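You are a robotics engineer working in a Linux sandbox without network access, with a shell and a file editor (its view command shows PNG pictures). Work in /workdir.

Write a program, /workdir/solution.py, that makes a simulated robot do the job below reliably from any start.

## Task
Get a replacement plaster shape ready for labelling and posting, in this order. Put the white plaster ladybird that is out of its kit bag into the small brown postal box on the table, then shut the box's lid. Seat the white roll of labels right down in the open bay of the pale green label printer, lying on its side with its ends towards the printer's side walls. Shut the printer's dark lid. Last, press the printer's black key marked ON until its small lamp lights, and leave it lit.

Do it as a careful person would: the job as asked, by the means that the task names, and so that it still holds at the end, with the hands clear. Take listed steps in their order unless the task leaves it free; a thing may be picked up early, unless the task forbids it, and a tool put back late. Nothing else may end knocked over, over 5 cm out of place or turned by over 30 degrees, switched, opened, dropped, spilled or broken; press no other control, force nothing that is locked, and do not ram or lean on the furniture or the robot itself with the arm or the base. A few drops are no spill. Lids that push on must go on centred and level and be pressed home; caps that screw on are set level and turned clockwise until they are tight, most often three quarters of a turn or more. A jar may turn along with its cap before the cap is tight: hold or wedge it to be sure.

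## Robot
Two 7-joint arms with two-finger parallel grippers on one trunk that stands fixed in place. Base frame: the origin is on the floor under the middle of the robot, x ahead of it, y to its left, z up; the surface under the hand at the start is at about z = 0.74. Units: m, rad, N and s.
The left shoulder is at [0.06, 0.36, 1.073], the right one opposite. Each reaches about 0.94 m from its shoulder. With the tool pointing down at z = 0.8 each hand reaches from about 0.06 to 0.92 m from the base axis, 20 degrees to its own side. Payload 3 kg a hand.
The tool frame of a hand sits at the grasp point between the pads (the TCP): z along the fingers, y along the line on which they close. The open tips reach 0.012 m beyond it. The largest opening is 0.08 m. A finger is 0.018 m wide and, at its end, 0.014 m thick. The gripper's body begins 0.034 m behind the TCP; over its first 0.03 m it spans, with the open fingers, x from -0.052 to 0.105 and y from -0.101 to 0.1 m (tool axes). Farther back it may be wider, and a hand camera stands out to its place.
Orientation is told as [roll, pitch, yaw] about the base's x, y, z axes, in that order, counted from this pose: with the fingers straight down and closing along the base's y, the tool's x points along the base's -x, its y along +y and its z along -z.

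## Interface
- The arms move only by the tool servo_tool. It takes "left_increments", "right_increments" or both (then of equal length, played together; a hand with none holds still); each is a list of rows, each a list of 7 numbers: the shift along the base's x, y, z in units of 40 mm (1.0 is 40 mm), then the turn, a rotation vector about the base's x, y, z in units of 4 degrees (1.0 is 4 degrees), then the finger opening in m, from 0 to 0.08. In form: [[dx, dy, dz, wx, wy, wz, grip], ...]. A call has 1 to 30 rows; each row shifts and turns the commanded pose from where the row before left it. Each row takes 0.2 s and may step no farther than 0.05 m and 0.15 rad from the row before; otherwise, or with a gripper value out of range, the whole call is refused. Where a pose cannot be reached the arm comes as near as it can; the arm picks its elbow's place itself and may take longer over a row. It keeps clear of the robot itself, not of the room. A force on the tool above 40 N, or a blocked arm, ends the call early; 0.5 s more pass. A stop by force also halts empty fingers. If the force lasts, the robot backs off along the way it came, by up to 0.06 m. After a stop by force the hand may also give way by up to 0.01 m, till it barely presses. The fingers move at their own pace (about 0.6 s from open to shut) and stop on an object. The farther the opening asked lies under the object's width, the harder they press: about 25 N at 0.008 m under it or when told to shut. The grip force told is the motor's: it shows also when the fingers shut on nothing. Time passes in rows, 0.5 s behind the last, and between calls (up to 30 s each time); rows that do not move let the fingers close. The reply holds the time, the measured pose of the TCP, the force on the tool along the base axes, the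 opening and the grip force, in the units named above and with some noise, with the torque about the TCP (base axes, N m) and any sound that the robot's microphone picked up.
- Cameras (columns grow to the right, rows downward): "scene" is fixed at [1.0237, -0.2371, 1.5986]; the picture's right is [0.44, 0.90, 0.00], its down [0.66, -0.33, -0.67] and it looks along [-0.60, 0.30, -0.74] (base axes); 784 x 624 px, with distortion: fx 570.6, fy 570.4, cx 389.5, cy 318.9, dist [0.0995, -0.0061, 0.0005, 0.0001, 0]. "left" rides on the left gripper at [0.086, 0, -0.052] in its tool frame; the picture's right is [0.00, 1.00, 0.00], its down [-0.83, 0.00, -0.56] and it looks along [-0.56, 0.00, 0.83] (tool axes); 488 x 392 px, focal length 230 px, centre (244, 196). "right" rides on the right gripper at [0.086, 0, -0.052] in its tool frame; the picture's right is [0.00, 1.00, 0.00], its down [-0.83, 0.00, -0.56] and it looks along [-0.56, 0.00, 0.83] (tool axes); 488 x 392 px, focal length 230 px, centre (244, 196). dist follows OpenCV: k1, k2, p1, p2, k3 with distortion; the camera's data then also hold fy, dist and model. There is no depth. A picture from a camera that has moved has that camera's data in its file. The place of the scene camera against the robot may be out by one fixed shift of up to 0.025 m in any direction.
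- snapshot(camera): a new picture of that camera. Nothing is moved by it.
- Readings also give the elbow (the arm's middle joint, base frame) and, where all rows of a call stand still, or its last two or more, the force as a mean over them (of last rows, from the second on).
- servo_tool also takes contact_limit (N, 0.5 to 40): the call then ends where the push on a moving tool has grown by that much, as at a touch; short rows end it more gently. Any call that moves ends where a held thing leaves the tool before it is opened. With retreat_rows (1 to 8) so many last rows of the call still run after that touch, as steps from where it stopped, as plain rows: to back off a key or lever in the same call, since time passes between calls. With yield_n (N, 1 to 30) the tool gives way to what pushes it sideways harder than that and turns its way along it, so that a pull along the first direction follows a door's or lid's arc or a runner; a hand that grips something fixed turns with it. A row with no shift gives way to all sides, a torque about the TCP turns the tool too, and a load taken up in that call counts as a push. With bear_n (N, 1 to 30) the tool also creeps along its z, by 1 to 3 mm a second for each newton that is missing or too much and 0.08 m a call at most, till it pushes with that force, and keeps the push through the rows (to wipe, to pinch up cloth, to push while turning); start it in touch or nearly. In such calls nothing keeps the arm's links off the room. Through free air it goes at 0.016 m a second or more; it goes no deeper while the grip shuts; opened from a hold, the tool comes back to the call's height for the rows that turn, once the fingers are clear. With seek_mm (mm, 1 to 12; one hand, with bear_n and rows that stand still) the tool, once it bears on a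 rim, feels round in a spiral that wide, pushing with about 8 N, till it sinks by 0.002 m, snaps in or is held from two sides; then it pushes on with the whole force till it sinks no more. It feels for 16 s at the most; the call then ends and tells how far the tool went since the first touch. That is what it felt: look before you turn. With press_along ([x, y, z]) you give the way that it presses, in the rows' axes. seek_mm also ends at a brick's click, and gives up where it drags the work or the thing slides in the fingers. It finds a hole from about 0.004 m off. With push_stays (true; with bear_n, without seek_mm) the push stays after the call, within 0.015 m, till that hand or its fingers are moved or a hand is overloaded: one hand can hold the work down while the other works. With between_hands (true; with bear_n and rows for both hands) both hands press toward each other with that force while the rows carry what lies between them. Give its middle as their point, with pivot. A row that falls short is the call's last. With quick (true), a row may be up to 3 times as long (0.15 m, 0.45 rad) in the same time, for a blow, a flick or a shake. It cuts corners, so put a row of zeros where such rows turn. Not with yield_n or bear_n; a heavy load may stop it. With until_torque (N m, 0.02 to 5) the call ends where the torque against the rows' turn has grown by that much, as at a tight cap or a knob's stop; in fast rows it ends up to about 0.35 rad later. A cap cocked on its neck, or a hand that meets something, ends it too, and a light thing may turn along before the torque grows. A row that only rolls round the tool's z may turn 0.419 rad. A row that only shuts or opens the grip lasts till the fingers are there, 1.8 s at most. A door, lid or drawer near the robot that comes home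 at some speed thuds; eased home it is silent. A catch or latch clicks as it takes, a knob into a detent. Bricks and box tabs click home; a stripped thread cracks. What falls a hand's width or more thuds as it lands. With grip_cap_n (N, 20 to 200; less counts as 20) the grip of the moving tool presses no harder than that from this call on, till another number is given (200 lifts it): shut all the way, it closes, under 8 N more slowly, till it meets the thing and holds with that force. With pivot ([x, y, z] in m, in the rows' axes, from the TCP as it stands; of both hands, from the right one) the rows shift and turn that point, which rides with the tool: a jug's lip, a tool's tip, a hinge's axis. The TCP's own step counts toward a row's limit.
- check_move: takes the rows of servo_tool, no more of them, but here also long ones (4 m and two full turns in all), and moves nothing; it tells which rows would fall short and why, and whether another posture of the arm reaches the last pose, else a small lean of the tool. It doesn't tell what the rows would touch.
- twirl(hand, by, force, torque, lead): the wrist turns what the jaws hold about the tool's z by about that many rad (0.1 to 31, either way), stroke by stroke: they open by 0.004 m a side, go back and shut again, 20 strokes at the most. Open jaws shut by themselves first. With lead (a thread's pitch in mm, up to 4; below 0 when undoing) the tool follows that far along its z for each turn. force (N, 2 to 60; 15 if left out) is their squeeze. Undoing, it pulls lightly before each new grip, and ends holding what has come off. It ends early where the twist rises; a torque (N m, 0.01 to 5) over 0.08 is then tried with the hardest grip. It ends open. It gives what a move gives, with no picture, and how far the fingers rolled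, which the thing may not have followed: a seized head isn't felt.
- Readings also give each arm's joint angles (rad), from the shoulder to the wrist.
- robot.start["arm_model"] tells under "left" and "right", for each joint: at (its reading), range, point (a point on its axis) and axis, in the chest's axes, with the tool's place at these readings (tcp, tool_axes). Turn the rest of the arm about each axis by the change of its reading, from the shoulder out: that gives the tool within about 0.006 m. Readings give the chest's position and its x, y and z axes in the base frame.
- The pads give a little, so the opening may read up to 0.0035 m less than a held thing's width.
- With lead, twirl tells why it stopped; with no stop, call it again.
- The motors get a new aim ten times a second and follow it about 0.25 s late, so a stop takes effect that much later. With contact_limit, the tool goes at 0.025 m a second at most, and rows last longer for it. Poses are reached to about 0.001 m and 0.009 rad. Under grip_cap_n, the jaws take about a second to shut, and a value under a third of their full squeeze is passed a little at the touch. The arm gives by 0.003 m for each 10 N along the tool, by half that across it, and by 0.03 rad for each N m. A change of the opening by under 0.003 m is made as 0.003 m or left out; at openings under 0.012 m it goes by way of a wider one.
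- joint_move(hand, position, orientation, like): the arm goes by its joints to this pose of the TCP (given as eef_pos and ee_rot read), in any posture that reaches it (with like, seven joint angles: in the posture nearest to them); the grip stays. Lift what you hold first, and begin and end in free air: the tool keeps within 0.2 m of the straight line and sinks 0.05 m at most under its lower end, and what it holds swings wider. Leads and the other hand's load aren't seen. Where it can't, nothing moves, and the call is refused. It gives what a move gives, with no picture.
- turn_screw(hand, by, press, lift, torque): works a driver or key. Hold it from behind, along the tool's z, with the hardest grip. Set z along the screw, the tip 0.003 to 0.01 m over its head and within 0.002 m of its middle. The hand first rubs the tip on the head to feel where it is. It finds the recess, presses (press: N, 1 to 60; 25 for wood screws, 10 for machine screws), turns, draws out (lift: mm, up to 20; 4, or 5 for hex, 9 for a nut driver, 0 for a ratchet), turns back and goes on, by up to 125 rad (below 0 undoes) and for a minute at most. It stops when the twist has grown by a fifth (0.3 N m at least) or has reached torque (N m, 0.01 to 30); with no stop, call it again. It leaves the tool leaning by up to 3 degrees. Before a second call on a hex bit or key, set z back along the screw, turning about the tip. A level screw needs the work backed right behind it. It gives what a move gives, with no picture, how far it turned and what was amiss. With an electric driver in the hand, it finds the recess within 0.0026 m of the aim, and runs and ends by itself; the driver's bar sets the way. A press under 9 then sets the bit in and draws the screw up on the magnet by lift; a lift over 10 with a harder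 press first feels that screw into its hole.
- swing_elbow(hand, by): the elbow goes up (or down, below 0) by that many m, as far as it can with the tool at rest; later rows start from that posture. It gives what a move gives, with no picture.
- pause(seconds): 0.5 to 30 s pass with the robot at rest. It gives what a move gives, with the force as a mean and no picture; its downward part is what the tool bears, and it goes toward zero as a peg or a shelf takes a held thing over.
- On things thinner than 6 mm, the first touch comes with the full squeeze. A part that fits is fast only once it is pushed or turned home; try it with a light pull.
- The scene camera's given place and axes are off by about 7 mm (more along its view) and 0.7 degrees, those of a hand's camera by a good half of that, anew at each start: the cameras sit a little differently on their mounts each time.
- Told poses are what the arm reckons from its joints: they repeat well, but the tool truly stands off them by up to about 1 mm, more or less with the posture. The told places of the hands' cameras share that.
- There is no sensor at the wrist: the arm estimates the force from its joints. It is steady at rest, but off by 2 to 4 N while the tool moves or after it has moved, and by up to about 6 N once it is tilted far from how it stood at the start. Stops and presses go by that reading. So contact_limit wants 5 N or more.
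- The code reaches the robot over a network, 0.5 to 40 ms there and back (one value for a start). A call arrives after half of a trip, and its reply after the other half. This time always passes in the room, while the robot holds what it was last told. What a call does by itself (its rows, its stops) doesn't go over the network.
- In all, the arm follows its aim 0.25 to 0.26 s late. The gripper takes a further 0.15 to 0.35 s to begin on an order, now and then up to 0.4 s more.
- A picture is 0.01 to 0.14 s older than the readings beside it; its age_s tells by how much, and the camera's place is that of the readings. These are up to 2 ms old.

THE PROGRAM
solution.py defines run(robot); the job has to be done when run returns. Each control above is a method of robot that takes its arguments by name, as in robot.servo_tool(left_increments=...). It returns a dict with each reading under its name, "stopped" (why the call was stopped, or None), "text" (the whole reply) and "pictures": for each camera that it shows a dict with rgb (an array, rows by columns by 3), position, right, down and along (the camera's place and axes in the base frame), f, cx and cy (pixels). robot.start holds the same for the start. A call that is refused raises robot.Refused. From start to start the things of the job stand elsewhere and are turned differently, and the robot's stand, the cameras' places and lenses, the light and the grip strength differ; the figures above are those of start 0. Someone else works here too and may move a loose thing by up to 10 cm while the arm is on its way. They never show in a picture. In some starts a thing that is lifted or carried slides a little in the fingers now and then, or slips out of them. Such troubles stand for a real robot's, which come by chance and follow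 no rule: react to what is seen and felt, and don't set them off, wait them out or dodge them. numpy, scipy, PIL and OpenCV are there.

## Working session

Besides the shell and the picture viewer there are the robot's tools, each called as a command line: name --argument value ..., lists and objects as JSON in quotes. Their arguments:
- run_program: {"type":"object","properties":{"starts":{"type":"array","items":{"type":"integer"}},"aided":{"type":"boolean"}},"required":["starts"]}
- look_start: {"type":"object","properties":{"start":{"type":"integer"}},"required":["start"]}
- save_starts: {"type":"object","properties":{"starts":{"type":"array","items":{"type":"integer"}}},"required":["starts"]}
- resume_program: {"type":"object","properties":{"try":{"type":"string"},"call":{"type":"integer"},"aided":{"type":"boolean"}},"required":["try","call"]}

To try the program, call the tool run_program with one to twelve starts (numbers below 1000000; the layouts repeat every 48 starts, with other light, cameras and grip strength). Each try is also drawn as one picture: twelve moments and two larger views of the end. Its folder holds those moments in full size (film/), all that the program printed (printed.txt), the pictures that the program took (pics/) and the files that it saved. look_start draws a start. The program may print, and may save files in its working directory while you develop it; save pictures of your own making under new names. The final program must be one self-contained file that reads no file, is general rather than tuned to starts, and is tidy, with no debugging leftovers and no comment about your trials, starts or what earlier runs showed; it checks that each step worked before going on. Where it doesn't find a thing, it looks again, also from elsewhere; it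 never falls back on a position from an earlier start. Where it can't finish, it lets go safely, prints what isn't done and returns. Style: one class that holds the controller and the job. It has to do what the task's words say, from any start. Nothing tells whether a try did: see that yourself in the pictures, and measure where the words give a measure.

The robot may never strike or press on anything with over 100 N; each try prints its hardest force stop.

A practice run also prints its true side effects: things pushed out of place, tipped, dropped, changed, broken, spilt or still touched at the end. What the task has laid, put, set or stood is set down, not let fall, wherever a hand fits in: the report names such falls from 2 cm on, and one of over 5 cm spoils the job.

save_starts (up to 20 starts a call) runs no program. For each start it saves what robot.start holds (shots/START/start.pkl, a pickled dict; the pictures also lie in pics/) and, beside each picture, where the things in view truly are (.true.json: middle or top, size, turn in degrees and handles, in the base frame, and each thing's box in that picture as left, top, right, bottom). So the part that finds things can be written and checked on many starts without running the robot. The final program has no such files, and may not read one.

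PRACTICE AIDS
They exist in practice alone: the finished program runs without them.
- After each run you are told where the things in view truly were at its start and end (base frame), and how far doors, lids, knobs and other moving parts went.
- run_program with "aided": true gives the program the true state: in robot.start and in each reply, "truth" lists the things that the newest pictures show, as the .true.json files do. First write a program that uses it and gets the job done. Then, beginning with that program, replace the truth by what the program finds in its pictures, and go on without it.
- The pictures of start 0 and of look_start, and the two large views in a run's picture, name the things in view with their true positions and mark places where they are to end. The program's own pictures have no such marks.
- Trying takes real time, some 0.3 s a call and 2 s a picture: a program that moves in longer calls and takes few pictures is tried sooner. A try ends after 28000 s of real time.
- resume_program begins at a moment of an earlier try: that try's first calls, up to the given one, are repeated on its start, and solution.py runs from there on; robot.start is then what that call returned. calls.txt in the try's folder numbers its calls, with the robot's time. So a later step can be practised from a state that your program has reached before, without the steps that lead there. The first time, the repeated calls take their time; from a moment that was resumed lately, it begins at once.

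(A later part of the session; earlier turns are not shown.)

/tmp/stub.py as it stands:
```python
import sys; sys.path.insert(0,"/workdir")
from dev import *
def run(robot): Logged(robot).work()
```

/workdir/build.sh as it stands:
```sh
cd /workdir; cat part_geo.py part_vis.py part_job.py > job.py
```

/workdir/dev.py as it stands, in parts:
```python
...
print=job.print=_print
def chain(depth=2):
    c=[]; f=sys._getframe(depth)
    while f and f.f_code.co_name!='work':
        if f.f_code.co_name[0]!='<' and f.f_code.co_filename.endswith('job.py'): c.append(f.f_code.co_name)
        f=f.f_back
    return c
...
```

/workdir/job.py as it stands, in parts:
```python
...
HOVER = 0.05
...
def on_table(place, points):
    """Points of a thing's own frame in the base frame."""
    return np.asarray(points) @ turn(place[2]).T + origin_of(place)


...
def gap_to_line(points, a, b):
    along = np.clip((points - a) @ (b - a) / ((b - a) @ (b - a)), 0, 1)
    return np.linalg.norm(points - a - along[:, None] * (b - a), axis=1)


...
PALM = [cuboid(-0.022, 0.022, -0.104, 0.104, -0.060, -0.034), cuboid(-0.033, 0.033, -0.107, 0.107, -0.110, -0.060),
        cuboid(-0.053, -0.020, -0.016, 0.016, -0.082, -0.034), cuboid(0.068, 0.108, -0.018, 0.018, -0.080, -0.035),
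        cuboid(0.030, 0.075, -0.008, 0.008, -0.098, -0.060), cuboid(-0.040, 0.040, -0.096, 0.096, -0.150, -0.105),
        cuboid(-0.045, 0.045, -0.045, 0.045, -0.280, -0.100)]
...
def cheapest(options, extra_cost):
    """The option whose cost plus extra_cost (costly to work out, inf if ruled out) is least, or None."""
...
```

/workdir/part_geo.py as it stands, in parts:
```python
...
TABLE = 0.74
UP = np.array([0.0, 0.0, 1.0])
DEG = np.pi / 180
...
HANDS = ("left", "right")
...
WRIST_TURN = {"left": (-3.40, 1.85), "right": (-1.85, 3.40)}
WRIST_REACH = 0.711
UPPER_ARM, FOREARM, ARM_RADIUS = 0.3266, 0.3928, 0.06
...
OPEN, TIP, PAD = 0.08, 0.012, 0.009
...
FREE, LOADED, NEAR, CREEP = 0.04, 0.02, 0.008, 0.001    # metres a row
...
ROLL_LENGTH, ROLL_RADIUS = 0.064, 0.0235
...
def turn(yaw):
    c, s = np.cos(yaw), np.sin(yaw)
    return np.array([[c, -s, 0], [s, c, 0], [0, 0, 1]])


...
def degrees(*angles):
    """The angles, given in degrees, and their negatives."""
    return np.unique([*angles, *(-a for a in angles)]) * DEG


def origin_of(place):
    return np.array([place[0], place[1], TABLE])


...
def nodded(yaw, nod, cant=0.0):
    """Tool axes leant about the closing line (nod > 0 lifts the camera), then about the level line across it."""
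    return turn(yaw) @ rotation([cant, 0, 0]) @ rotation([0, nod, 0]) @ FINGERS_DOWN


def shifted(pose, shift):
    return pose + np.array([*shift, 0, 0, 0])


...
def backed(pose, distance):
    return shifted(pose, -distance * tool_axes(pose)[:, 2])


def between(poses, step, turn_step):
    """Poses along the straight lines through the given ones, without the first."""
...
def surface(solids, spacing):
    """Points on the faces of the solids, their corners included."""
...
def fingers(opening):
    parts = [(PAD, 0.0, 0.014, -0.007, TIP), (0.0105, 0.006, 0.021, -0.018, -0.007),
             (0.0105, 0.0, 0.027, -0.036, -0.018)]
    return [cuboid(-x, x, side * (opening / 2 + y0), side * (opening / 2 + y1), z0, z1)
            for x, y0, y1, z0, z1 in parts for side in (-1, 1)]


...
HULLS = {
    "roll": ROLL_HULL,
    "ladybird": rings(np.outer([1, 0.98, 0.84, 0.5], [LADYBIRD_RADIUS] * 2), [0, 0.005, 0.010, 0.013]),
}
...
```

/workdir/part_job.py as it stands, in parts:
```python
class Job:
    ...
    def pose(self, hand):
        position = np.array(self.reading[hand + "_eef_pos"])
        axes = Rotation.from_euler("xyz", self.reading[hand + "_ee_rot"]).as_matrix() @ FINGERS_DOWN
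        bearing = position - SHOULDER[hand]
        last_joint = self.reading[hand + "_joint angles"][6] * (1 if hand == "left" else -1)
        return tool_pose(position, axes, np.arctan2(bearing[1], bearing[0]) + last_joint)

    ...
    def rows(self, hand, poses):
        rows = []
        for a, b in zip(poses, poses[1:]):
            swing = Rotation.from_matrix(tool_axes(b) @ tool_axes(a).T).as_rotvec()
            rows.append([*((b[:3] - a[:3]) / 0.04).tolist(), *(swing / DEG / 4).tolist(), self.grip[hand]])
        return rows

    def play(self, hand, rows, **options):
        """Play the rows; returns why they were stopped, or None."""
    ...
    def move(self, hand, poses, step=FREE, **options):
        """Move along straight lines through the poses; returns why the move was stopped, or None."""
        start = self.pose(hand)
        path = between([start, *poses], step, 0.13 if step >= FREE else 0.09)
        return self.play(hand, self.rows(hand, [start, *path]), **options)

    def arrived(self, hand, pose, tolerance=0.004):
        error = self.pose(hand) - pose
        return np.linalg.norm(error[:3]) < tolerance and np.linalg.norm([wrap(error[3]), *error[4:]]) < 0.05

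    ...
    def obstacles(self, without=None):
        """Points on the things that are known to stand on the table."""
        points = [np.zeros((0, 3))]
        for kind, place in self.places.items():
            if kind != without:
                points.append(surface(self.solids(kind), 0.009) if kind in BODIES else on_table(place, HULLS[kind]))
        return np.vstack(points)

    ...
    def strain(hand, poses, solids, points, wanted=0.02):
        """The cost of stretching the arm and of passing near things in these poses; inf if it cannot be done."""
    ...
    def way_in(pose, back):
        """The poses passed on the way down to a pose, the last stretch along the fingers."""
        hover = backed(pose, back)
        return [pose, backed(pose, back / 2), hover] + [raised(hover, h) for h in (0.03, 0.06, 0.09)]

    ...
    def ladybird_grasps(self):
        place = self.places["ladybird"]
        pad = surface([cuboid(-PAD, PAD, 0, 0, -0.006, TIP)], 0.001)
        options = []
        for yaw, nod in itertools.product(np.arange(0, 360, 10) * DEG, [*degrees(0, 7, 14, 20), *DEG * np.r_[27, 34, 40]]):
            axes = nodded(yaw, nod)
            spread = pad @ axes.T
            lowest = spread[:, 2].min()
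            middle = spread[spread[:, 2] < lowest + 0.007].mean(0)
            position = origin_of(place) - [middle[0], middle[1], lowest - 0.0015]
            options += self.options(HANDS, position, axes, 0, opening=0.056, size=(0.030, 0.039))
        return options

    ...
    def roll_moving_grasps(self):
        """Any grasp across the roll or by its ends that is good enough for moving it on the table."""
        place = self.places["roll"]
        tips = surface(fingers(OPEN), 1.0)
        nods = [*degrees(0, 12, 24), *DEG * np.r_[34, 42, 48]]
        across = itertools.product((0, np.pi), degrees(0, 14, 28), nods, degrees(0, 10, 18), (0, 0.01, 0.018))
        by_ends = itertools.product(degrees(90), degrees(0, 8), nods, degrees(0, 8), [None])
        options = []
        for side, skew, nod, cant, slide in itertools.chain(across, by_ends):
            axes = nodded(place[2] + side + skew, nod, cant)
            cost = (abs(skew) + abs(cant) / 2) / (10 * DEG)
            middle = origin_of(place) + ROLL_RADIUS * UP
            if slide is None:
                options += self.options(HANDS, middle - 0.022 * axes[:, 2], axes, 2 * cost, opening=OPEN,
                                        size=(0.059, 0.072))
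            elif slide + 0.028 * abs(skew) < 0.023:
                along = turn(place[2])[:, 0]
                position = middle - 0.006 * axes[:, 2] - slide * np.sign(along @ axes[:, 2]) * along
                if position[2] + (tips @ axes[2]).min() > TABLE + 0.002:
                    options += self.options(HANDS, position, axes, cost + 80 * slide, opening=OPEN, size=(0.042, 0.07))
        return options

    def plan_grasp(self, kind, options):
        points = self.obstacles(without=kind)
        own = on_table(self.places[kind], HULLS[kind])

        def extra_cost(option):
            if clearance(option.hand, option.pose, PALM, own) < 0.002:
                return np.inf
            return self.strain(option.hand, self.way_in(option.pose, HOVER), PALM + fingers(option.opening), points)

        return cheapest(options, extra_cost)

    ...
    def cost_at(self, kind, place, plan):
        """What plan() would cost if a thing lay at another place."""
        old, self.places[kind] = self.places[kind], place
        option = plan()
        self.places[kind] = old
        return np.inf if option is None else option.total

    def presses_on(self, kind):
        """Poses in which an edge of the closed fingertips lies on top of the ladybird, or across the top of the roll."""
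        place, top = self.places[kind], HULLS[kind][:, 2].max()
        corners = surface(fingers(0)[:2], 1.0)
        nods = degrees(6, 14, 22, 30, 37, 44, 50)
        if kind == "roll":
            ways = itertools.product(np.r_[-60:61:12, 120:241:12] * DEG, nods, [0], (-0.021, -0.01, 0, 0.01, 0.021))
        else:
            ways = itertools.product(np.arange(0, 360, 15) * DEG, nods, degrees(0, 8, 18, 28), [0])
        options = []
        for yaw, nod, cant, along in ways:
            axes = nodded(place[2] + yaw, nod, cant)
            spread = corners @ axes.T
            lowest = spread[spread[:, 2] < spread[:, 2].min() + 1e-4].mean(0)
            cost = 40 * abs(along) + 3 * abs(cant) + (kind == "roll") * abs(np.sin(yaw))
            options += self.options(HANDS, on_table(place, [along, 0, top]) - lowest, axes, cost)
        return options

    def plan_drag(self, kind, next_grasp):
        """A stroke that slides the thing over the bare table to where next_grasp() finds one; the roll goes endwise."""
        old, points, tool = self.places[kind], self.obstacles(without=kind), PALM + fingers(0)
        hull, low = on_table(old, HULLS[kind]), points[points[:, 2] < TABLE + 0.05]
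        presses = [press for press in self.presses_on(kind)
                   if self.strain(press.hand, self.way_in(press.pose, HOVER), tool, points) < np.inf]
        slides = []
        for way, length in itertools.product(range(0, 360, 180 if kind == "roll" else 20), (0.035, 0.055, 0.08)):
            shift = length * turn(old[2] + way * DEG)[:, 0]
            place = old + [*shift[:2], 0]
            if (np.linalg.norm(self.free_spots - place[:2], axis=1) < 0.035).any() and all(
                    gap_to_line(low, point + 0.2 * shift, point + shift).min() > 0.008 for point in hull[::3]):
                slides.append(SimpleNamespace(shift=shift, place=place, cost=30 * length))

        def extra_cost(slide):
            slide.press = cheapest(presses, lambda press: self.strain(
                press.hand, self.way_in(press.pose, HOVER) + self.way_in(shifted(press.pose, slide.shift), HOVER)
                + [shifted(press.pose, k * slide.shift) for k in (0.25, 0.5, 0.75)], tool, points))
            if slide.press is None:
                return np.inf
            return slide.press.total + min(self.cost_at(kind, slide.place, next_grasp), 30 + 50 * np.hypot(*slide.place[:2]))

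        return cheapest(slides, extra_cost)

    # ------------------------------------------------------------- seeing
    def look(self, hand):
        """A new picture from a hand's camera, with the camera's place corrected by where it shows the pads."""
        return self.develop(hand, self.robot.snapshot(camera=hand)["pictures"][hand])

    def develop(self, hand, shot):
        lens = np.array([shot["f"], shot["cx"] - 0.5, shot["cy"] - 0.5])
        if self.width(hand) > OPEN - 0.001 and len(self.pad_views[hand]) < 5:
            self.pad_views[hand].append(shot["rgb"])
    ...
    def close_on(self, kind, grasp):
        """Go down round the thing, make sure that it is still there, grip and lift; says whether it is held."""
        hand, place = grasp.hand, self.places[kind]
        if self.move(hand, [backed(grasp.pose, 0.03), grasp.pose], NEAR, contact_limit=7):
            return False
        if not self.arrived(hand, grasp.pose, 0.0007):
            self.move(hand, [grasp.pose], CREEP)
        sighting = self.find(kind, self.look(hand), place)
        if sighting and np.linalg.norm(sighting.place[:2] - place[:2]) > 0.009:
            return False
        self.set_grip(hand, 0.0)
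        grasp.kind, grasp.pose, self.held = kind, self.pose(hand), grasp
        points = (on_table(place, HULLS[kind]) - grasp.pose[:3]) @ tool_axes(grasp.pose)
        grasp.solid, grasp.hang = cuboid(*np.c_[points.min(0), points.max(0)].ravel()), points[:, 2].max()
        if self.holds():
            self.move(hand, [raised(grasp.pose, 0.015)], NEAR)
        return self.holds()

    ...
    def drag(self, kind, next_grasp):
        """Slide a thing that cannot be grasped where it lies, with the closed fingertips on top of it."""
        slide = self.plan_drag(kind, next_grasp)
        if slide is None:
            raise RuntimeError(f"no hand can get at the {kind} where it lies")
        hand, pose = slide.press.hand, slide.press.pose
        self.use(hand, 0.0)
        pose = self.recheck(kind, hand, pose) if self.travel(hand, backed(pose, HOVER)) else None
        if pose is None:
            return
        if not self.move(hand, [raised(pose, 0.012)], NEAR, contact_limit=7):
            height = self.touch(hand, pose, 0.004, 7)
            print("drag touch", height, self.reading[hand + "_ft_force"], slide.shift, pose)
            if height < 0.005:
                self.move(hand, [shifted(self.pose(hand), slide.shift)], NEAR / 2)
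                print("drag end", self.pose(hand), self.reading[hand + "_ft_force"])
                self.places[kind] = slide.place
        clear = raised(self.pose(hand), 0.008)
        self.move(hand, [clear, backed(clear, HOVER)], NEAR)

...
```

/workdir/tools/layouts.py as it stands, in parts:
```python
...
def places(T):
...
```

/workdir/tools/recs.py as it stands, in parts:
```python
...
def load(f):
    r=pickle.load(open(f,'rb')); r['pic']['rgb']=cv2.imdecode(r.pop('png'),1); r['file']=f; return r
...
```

```bash
cd /workdir && cp /tmp/stub.py solution.py && python - <<'E'
s=open('part_job.py').read()
old=s[s.index("    def presses_on("):s.index("    def plan_drag(")]
new='''    def presses_on(self, kind):
        """Poses with an edge of the closed fingertips on the middle of the thing's top; on the roll it lies across."""
        place, corners = self.places[kind], surface(fingers(0)[:2], 1.0)
        top = origin_of(place) + HULLS[kind][:, 2].max() * UP
        if kind == "roll":
            yaws, cants = np.r_[-60:61:6, 120:241:6] * DEG, [0]
        else:
            yaws, cants = np.arange(0, 360, 12) * DEG, degrees(0, 8, 18, 28)
        options = []
        for yaw, nod, cant in itertools.product(yaws, degrees(6, 14, 21, 27, 33, 39, 45, 50), cants):
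            axes = nodded(place[2] + yaw, nod, cant)
            spread = corners @ axes.T
            lowest = spread[spread[:, 2] < spread[:, 2].min() + 1e-4].mean(0)
            options += self.options(HANDS, top - lowest, axes, 3 * abs(cant) + (kind == "roll") * abs(np.sin(yaw)))
        return options

'''
s=s.replace(old,new)
s=s.replace('''                self.move(hand, [shifted(self.pose(hand), slide.shift)], NEAR / 2)
''','''                start = self.pose(hand)
                path = [start] * 4 + between([start, shifted(start, slide.shift)], NEAR / 2, 1)
                self.play(hand, self.rows(hand, path), bear_n=8, press_along=[0, 0, -1])
''')
old=s[s.index("        nods = [*degrees(0, 12, 24), *DEG * np.r_[34, 42, 48]]"):s.index("    def plan_grasp(")]
new='''        nods = [*degrees(0, 12, 22, 30), *DEG * np.r_[37, 43, 49]]
        across = itertools.product((0, np.pi), degrees(0, 10, 19, 28), nods, degrees(0, 9, 18), (0, 0.011, 0.017, 0.023))
        by_ends = itertools.product(degrees(90), degrees(0, 8), nods, degrees(0, 8), [None])
        options = []
        for side, skew, nod, cant, slide in itertools.chain(across, by_ends):
            axes = nodded(place[2] + side + skew, nod, cant)
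            cost = (abs(skew) + abs(cant) / 2) / (10 * DEG)
            middle = origin_of(place) + ROLL_RADIUS * UP
            if slide is None:
                options += self.options(HANDS, middle - 0.025 * axes[:, 2], axes, 2 * cost, opening=OPEN,
                                        size=(0.059, 0.072))
            elif slide + 0.028 * abs(skew) < 0.0235:
                along = turn(place[2])[:, 0]
                position = middle - 0.007 * axes[:, 2] - slide * np.sign(along @ axes[:, 2]) * along
                if position[2] + (tips @ axes[2]).min() > TABLE + 0.002:
                    options += self.options(HANDS, position, axes, cost + 80 * slide + 3 * (slide > 0.02),
                                            opening=0.068 + 0.024 * abs(skew), size=(0.042, 0.07))
        return options

'''
s=s.replace(old,new)
s=s.replace('''        if self.move(hand, [backed(grasp.pose, 0.03), grasp.pose], NEAR, contact_limit=7):
            return False
        if not self.arrived(hand, grasp.pose, 0.0007):
            self.move(hand, [grasp.pose], CREEP)
''','''        stopped = self.move(hand, [backed(grasp.pose, 0.03), grasp.pose], NEAR, contact_limit=7)
        if not stopped and not self.arrived(hand, grasp.pose, 0.0007):
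            stopped = self.move(hand, [grasp.pose], CREEP, contact_limit=7)
        if stopped and not self.arrived(hand, grasp.pose, 0.0025):
            return False
''')
s=s.replace("*DEG * np.r_[27, 34, 40]]):","*DEG * np.r_[27, 34, 40, 45]]):")
open('part_job.py','w').write(s)
s=open('part_geo.py').read()
s=s.replace("WRIST_REACH = 0.711","WRIST_REACH = 0.714")
open('part_geo.py','w').write(s)
E
sh build.sh; export OMP_NUM_THREADS=1 OPENBLAS_NUM_THREADS=1; cat > /tmp/ex2.py <<'E'
import sys,time; sys.path[:0]=['/workdir','/workdir/tools']
from data import *; from mc import mk; import multiprocessing as mp
R=[r for r in pickle.load(open('v/mc.pkl','rb')) if r[2]=='NONE']+[(34,'roll','NONE',mk(34).places['roll'],.894)]
def do(r):
    s,k,_,q,d=r; j=mk(s); t=time.time()
    if k=='roll': del j.places['ladybird']; j.lids['box']=0
    j.places[k]=q
    G=np.array([(x,y) for x in np.arange(.3,1,.024) for y in np.arange(-.4,.5,.024)]); pts=j.obstacles(without=k); pts=pts[pts[:,2]<TABLE+.05]
    j.free_spots=G[(np.linalg.norm(G[:,None]-pts[::3,:2],axis=-1).min(1)>.05)&(G[:,1]<G[:,0]-.36)&(G.sum(1)<1.03)]
    plan=(lambda: j.plan_grasp(k,j.roll_moving_grasps())) if k=='roll' else (lambda: j.plan_grasp(k,j.ladybird_grasps()))
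    g=plan(); o=['grasp %.1f'%g.total] if g else []
    if not g:
        dr=j.plan_drag(k,plan); o=['drag %.1f press %.1f'%(dr.total,dr.press.total),dr.shift] if dr else ['NONE']
    return ' '.join(map(str,[s,k,'%.3f'%d,*o,'%.0fs'%(time.time()-t)]))
with mp.Pool(2) as p: print('\n'.join(p.map(do,R,1)))
E
time python /tmp/ex2.py
```

```text
3 roll 0.911 NONE 0s
3 roll 0.900 NONE 0s
4 ladybird 0.600 drag 7.3 press inf [-0.03   0.074  0.   ] 131s
4 ladybird 0.599 drag 6.2 press 4.5 [-0.015  0.053  0.   ] 154s
6 ladybird 0.608 NONE 16s
6 ladybird 0.601 NONE 19s
8 roll 0.874 drag 17.3 press inf [0.018 0.078 0.   ] 2s
8 roll 0.909 NONE 0s
8 roll 0.895 NONE 0s
8 roll 0.884 NONE 0s
8 roll 0.859 grasp 12.5 0s
8 ladybird 0.828 drag 10.0 press 7.1 [-0.052  0.061  0.   ] 38s
8 ladybird 0.816 drag 9.9 press 7.2 [-0.043  0.067  0.   ] 23s
11 ladybird 0.875 drag 15.2 press inf [-0.05   0.062  0.   ] 2s
11 ladybird 0.864 drag 11.0 press inf [-0.066  0.045  0.   ] 6s
11 ladybird 0.869 drag 13.3 press inf [-0.056  0.058  0.   ] 3s
13 ladybird 0.623 drag 13.3 press inf [-0.03   0.046  0.   ] 57s
23 ladybird 0.887 drag 17.8 press inf [-0.03   0.018  0.   ] 1s
23 ladybird 0.883 drag 13.6 press inf [-0.025 -0.024  0.   ] 4s
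24 ladybird 0.798 drag 19.3 press inf [-0.009  0.034  0.   ] 6s
24 ladybird 0.839 drag 15.1 press inf [-0.034  0.006  0.   ] 5s
24 ladybird 0.795 drag 16.0 press inf [0.02  0.029 0.   ] 5s
24 ladybird 0.838 NONE 3s
28 roll 0.891 grasp 13.0 0s
28 roll 0.894 drag 16.0 press 10.1 [-0.03   0.074  0.   ] 1s
28 roll 0.893 grasp 15.5 0s
28 roll 0.891 NONE 1s
28 roll 0.905 NONE 0s
33 roll 0.913 NONE 0s
33 roll 0.924 NONE 0s
34 roll 0.927 NONE 0s
36 roll 0.853 grasp 13.4 1s
36 roll 0.890 grasp 10.1 0s
38 ladybird 0.549 drag 12.7 press 10.0 [-0.031  0.074  0.   ] 45s
40 ladybird 0.879 drag 13.6 press inf [-0.058  0.056  0.   ] 8s
40 ladybird 0.856 NONE 2s
40 ladybird 0.849 drag 10.3 press inf [-0.033  0.073  0.   ] 59s
41 roll 0.807 NONE 2s
41 roll 0.916 NONE 0s
41 roll 0.802 NONE 3s
41 roll 0.836 grasp 14.3 1s
41 roll 0.801 grasp 8.5 2s
41 roll 0.815 grasp 9.6 2s
41 roll 0.845 NONE 2s
42 ladybird 0.591 drag 9.1 press inf [-0.006  0.055  0.   ] 80s
45 ladybird 0.863 drag 10.3 press inf [-0.074  0.031  0.   ] 23s
45 ladybird 0.877 drag 13.4 press inf [-0.072  0.035  0.   ] 4s
45 ladybird 0.898 NONE 0s
46 roll 0.913 NONE 0s
47 ladybird 0.882 grasp 9.0 0s
34 roll 0.894 grasp 12.5 0s
real	6m3.664s
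user	11m36.512s
sys	0m1.331s
```

```bash
cd /workdir && python - <<'E'
s=open('part_job.py').read()
old=s[s.index("    def plan_drag("):s.index("    # ------------------------------------------------------------- seeing")]
new='''    def plan_drag(self, kind, next_grasp):
        """A stroke that slides a thing over bare table to where next_grasp() finds one; the roll goes endwise."""
        old, points, tool = self.places[kind], self.obstacles(without=kind), PALM + fingers(0)
        hull, low = on_table(old, HULLS[kind]), points[points[:, 2] < TABLE + 0.05]
        presses = list(itertools.islice(
            (press for press in sorted(self.presses_on(kind), key=lambda press: press.cost)
             if self.strain(press.hand, self.way_in(press.pose, HOVER), tool, points) < np.inf), 25))
        slides = []
        for way, length in itertools.product(range(0, 360, 180 if kind == "roll" else 24), (0.02, 0.04, 0.07)):
            shift = length * turn(old[2] + way * DEG)[:, 0]
            place = old + [*shift[:2], 0]
            if (np.linalg.norm(self.free_spots - place[:2], axis=1) < 0.035).any() and all(
                    gap_to_line(low, point + 0.2 * shift, point + shift).min() > 0.008 for point in hull[::3]):
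                slides.append(SimpleNamespace(shift=shift, place=place, cost=30 * length))

        def extra_cost(slide):
            def stroke_cost(press):
                poses = [shifted(press.pose, share * slide.shift) for share in (0.25, 0.5, 0.75, 1)]
                return self.strain(press.hand, poses + self.way_in(poses[-1], HOVER) + [press.pose], tool, points)

            slide.press = cheapest(presses, stroke_cost)
            return np.inf if slide.press is None else slide.press.total + self.cost_at(kind, slide.place, next_grasp)

        return cheapest(slides, extra_cost)

'''
s=s.replace(old,new)
s=s.replace('''        across = itertools.product((0, np.pi), degrees(0, 10, 19, 28), nods, degrees(0, 9, 18), (0, 0.011, 0.017, 0.023))
''','''        slides = (0, 0.011, 0.017, 0.023, 0.028)
        across = itertools.product((0, np.pi), degrees(0, 10, 19, 28), nods, degrees(0, 7, 13, 19), slides)
''')
s=s.replace('''            elif slide + 0.028 * abs(skew) < 0.0235:
''','''            elif (offset := slide + 0.028 * abs(skew)) < 0.029:
''')
s=s.replace("cost + 80 * slide + 3 * (slide > 0.02),","cost + 80 * slide + 700 * max(0, offset - 0.021),")
s=s.replace("tips = surface(fingers(OPEN), 1.0)","tips = surface(fingers(0.072), 1.0)")
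open('part_job.py','w').write(s)
E
sh build.sh; export OMP_NUM_THREADS=1 OPENBLAS_NUM_THREADS=1; time python /tmp/ex2.py | sed 's/press [^ ]* //' | awk '{printf "%s | ", $0} NR%2==0{print ""}'; python tools/plantest.py 5 7 10 11 18 26 33 34 39 41 45 46
```

```text
3 roll 0.911 grasp 18.7 0s | 3 roll 0.900 grasp 15.1 1s | 
4 ladybird 0.600 drag 7.1 [-0.031  0.063  0.   ] 66s | 4 ladybird 0.599 drag 8.5 [-0.033  0.062  0.   ] 66s | 
6 ladybird 0.608 NONE 15s | 6 ladybird 0.601 NONE 15s | 
8 roll 0.874 drag 17.1 [0.016 0.068 0.   ] 2s | 8 roll 0.909 NONE 0s | 
8 roll 0.895 NONE 0s | 8 roll 0.884 NONE 1s | 
8 roll 0.859 grasp 12.5 1s | 8 ladybird 0.828 drag 9.8 [-0.042  0.056  0.   ] 14s | 
8 ladybird 0.816 drag 10.3 [-0.038  0.059  0.   ] 14s | 11 ladybird 0.875 drag 18.0 [-0.062  0.032  0.   ] 1s | 
11 ladybird 0.864 drag 11.4 [-0.041  0.057  0.   ] 3s | 11 ladybird 0.869 drag 13.4 [-0.063  0.031  0.   ] 2s | 
13 ladybird 0.623 drag 13.1 [-0.042  0.056  0.   ] 55s | 23 ladybird 0.887 drag 16.7 [-0.009  0.018  0.   ] 1s | 
23 ladybird 0.883 drag 13.2 [-0.02  -0.003  0.   ] 3s | 24 ladybird 0.798 drag 16.8 [0.   0.02 0.  ] 7s | 
24 ladybird 0.839 drag 16.2 [-0.017 -0.01   0.   ] 4s | 24 ladybird 0.795 drag 13.7 [-0.012  0.016  0.   ] 9s | 
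24 ladybird 0.838 NONE 2s | 28 roll 0.891 grasp 12.7 1s | 
28 roll 0.894 grasp 11.1 0s | 28 roll 0.893 grasp 12.1 1s | 
28 roll 0.891 NONE 1s | 28 roll 0.905 NONE 0s | 
33 roll 0.913 NONE 0s | 33 roll 0.924 NONE 0s | 
34 roll 0.927 NONE 0s | 36 roll 0.853 grasp 14.5 1s | 
36 roll 0.890 grasp 10.1 0s | 38 ladybird 0.549 drag 13.1 [-0.003  0.07   0.   ] 42s | 
40 ladybird 0.879 drag 13.7 [-0.047  0.052  0.   ] 5s | 40 ladybird 0.856 NONE 2s | 
40 ladybird 0.849 drag 12.2 [0.008 0.039 0.   ] 12s | 41 roll 0.807 NONE 4s | 
41 roll 0.916 NONE 0s | 41 roll 0.802 NONE 3s | 
41 roll 0.836 grasp 13.0 2s | 41 roll 0.801 grasp 8.4 3s | 
41 roll 0.815 grasp 9.7 2s | 41 roll 0.845 NONE 2s | 
42 ladybird 0.591 drag 9.0 [0.059 0.038 0.   ] 55s | 45 ladybird 0.863 drag 10.3 [-0.069  0.014  0.   ] 11s | 
45 ladybird 0.877 drag 13.5 [-0.058  0.039  0.   ] 3s | 45 ladybird 0.898 NONE 1s | 
46 roll 0.913 NONE 0s | 47 ladybird 0.882 grasp 9.0 0s | 
34 roll 0.894 grasp 11.1 0s |  5 lb l 0.4 box l 1.2 lid l 0.3 bay l 0.6 r 1.5 roll  NONE l 2.0 plid l 1.2 key l 1.2 3s
 7 lb l 0.1 box l 1.5 lid l 0.2 bay  NONE r 1.8 roll  NONE l 0.1 plid r 1.8 key r 2.5 3s
10 lb l 0.0 box l 1.1 lid l 0.2 bay l 0.7 r 1.2 roll  NONE r 5.7 plid r 1.8 key l 1.3 5s
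11 lb l 5.1 box l 4.1 lid l 0.0 bay l 8.3 r 3.6 roll  NONE l 2.1 plid r 2.1 key r 2.2 3s
18 lb l 0.0 box l 1.4 lid l 0.3 bay l 2.7 r 1.3 roll  NONE l 8.1 plid l 1.4 key l 1.6 3s
26 lb l 0.0 box l 1.3 lid l 0.3 bay  NONE r 6.1 roll  NONE l 3.5 plid r 3.0 key r 4.9 5s
33 lb l 0.0 box l 0.9 lid r 0.8 bay l 4.6 r 1.3 roll r 7.0       plid r 3.8 key r 1.9 5s
34 lb l 0.0 box l 1.0 lid r 0.7 bay l 2.8 r 3.1 roll  NONE l11.1 plid r 7.3 key l 1.4 5s
39 lb l 0.1 box l 1.1 lid l 0.2 bay  NONE r 1.8 roll  NONE l 2.3 plid r 1.9 key r 2.4 3s
41 lb l 0.0 box l 1.6 lid l 0.0 bay l 1.6 r 1.4 roll  NONE r10.2 plid r 2.0 key l 1.2 3s
45 lb l 3.0 box l 3.5 lid l 0.2 bay l 2.6 r 1.4 roll  NONE r 3.4 plid l 1.4 key l 1.8 2s
46 lb l 0.0 box l 1.6 lid l 0.1 bay  NONE r 2.9 roll  NONE l 6.0 plid r 3.9 key r 3.0 6s
real	3m56.381s
user	7m6.099s
sys	0m0.:00s
```

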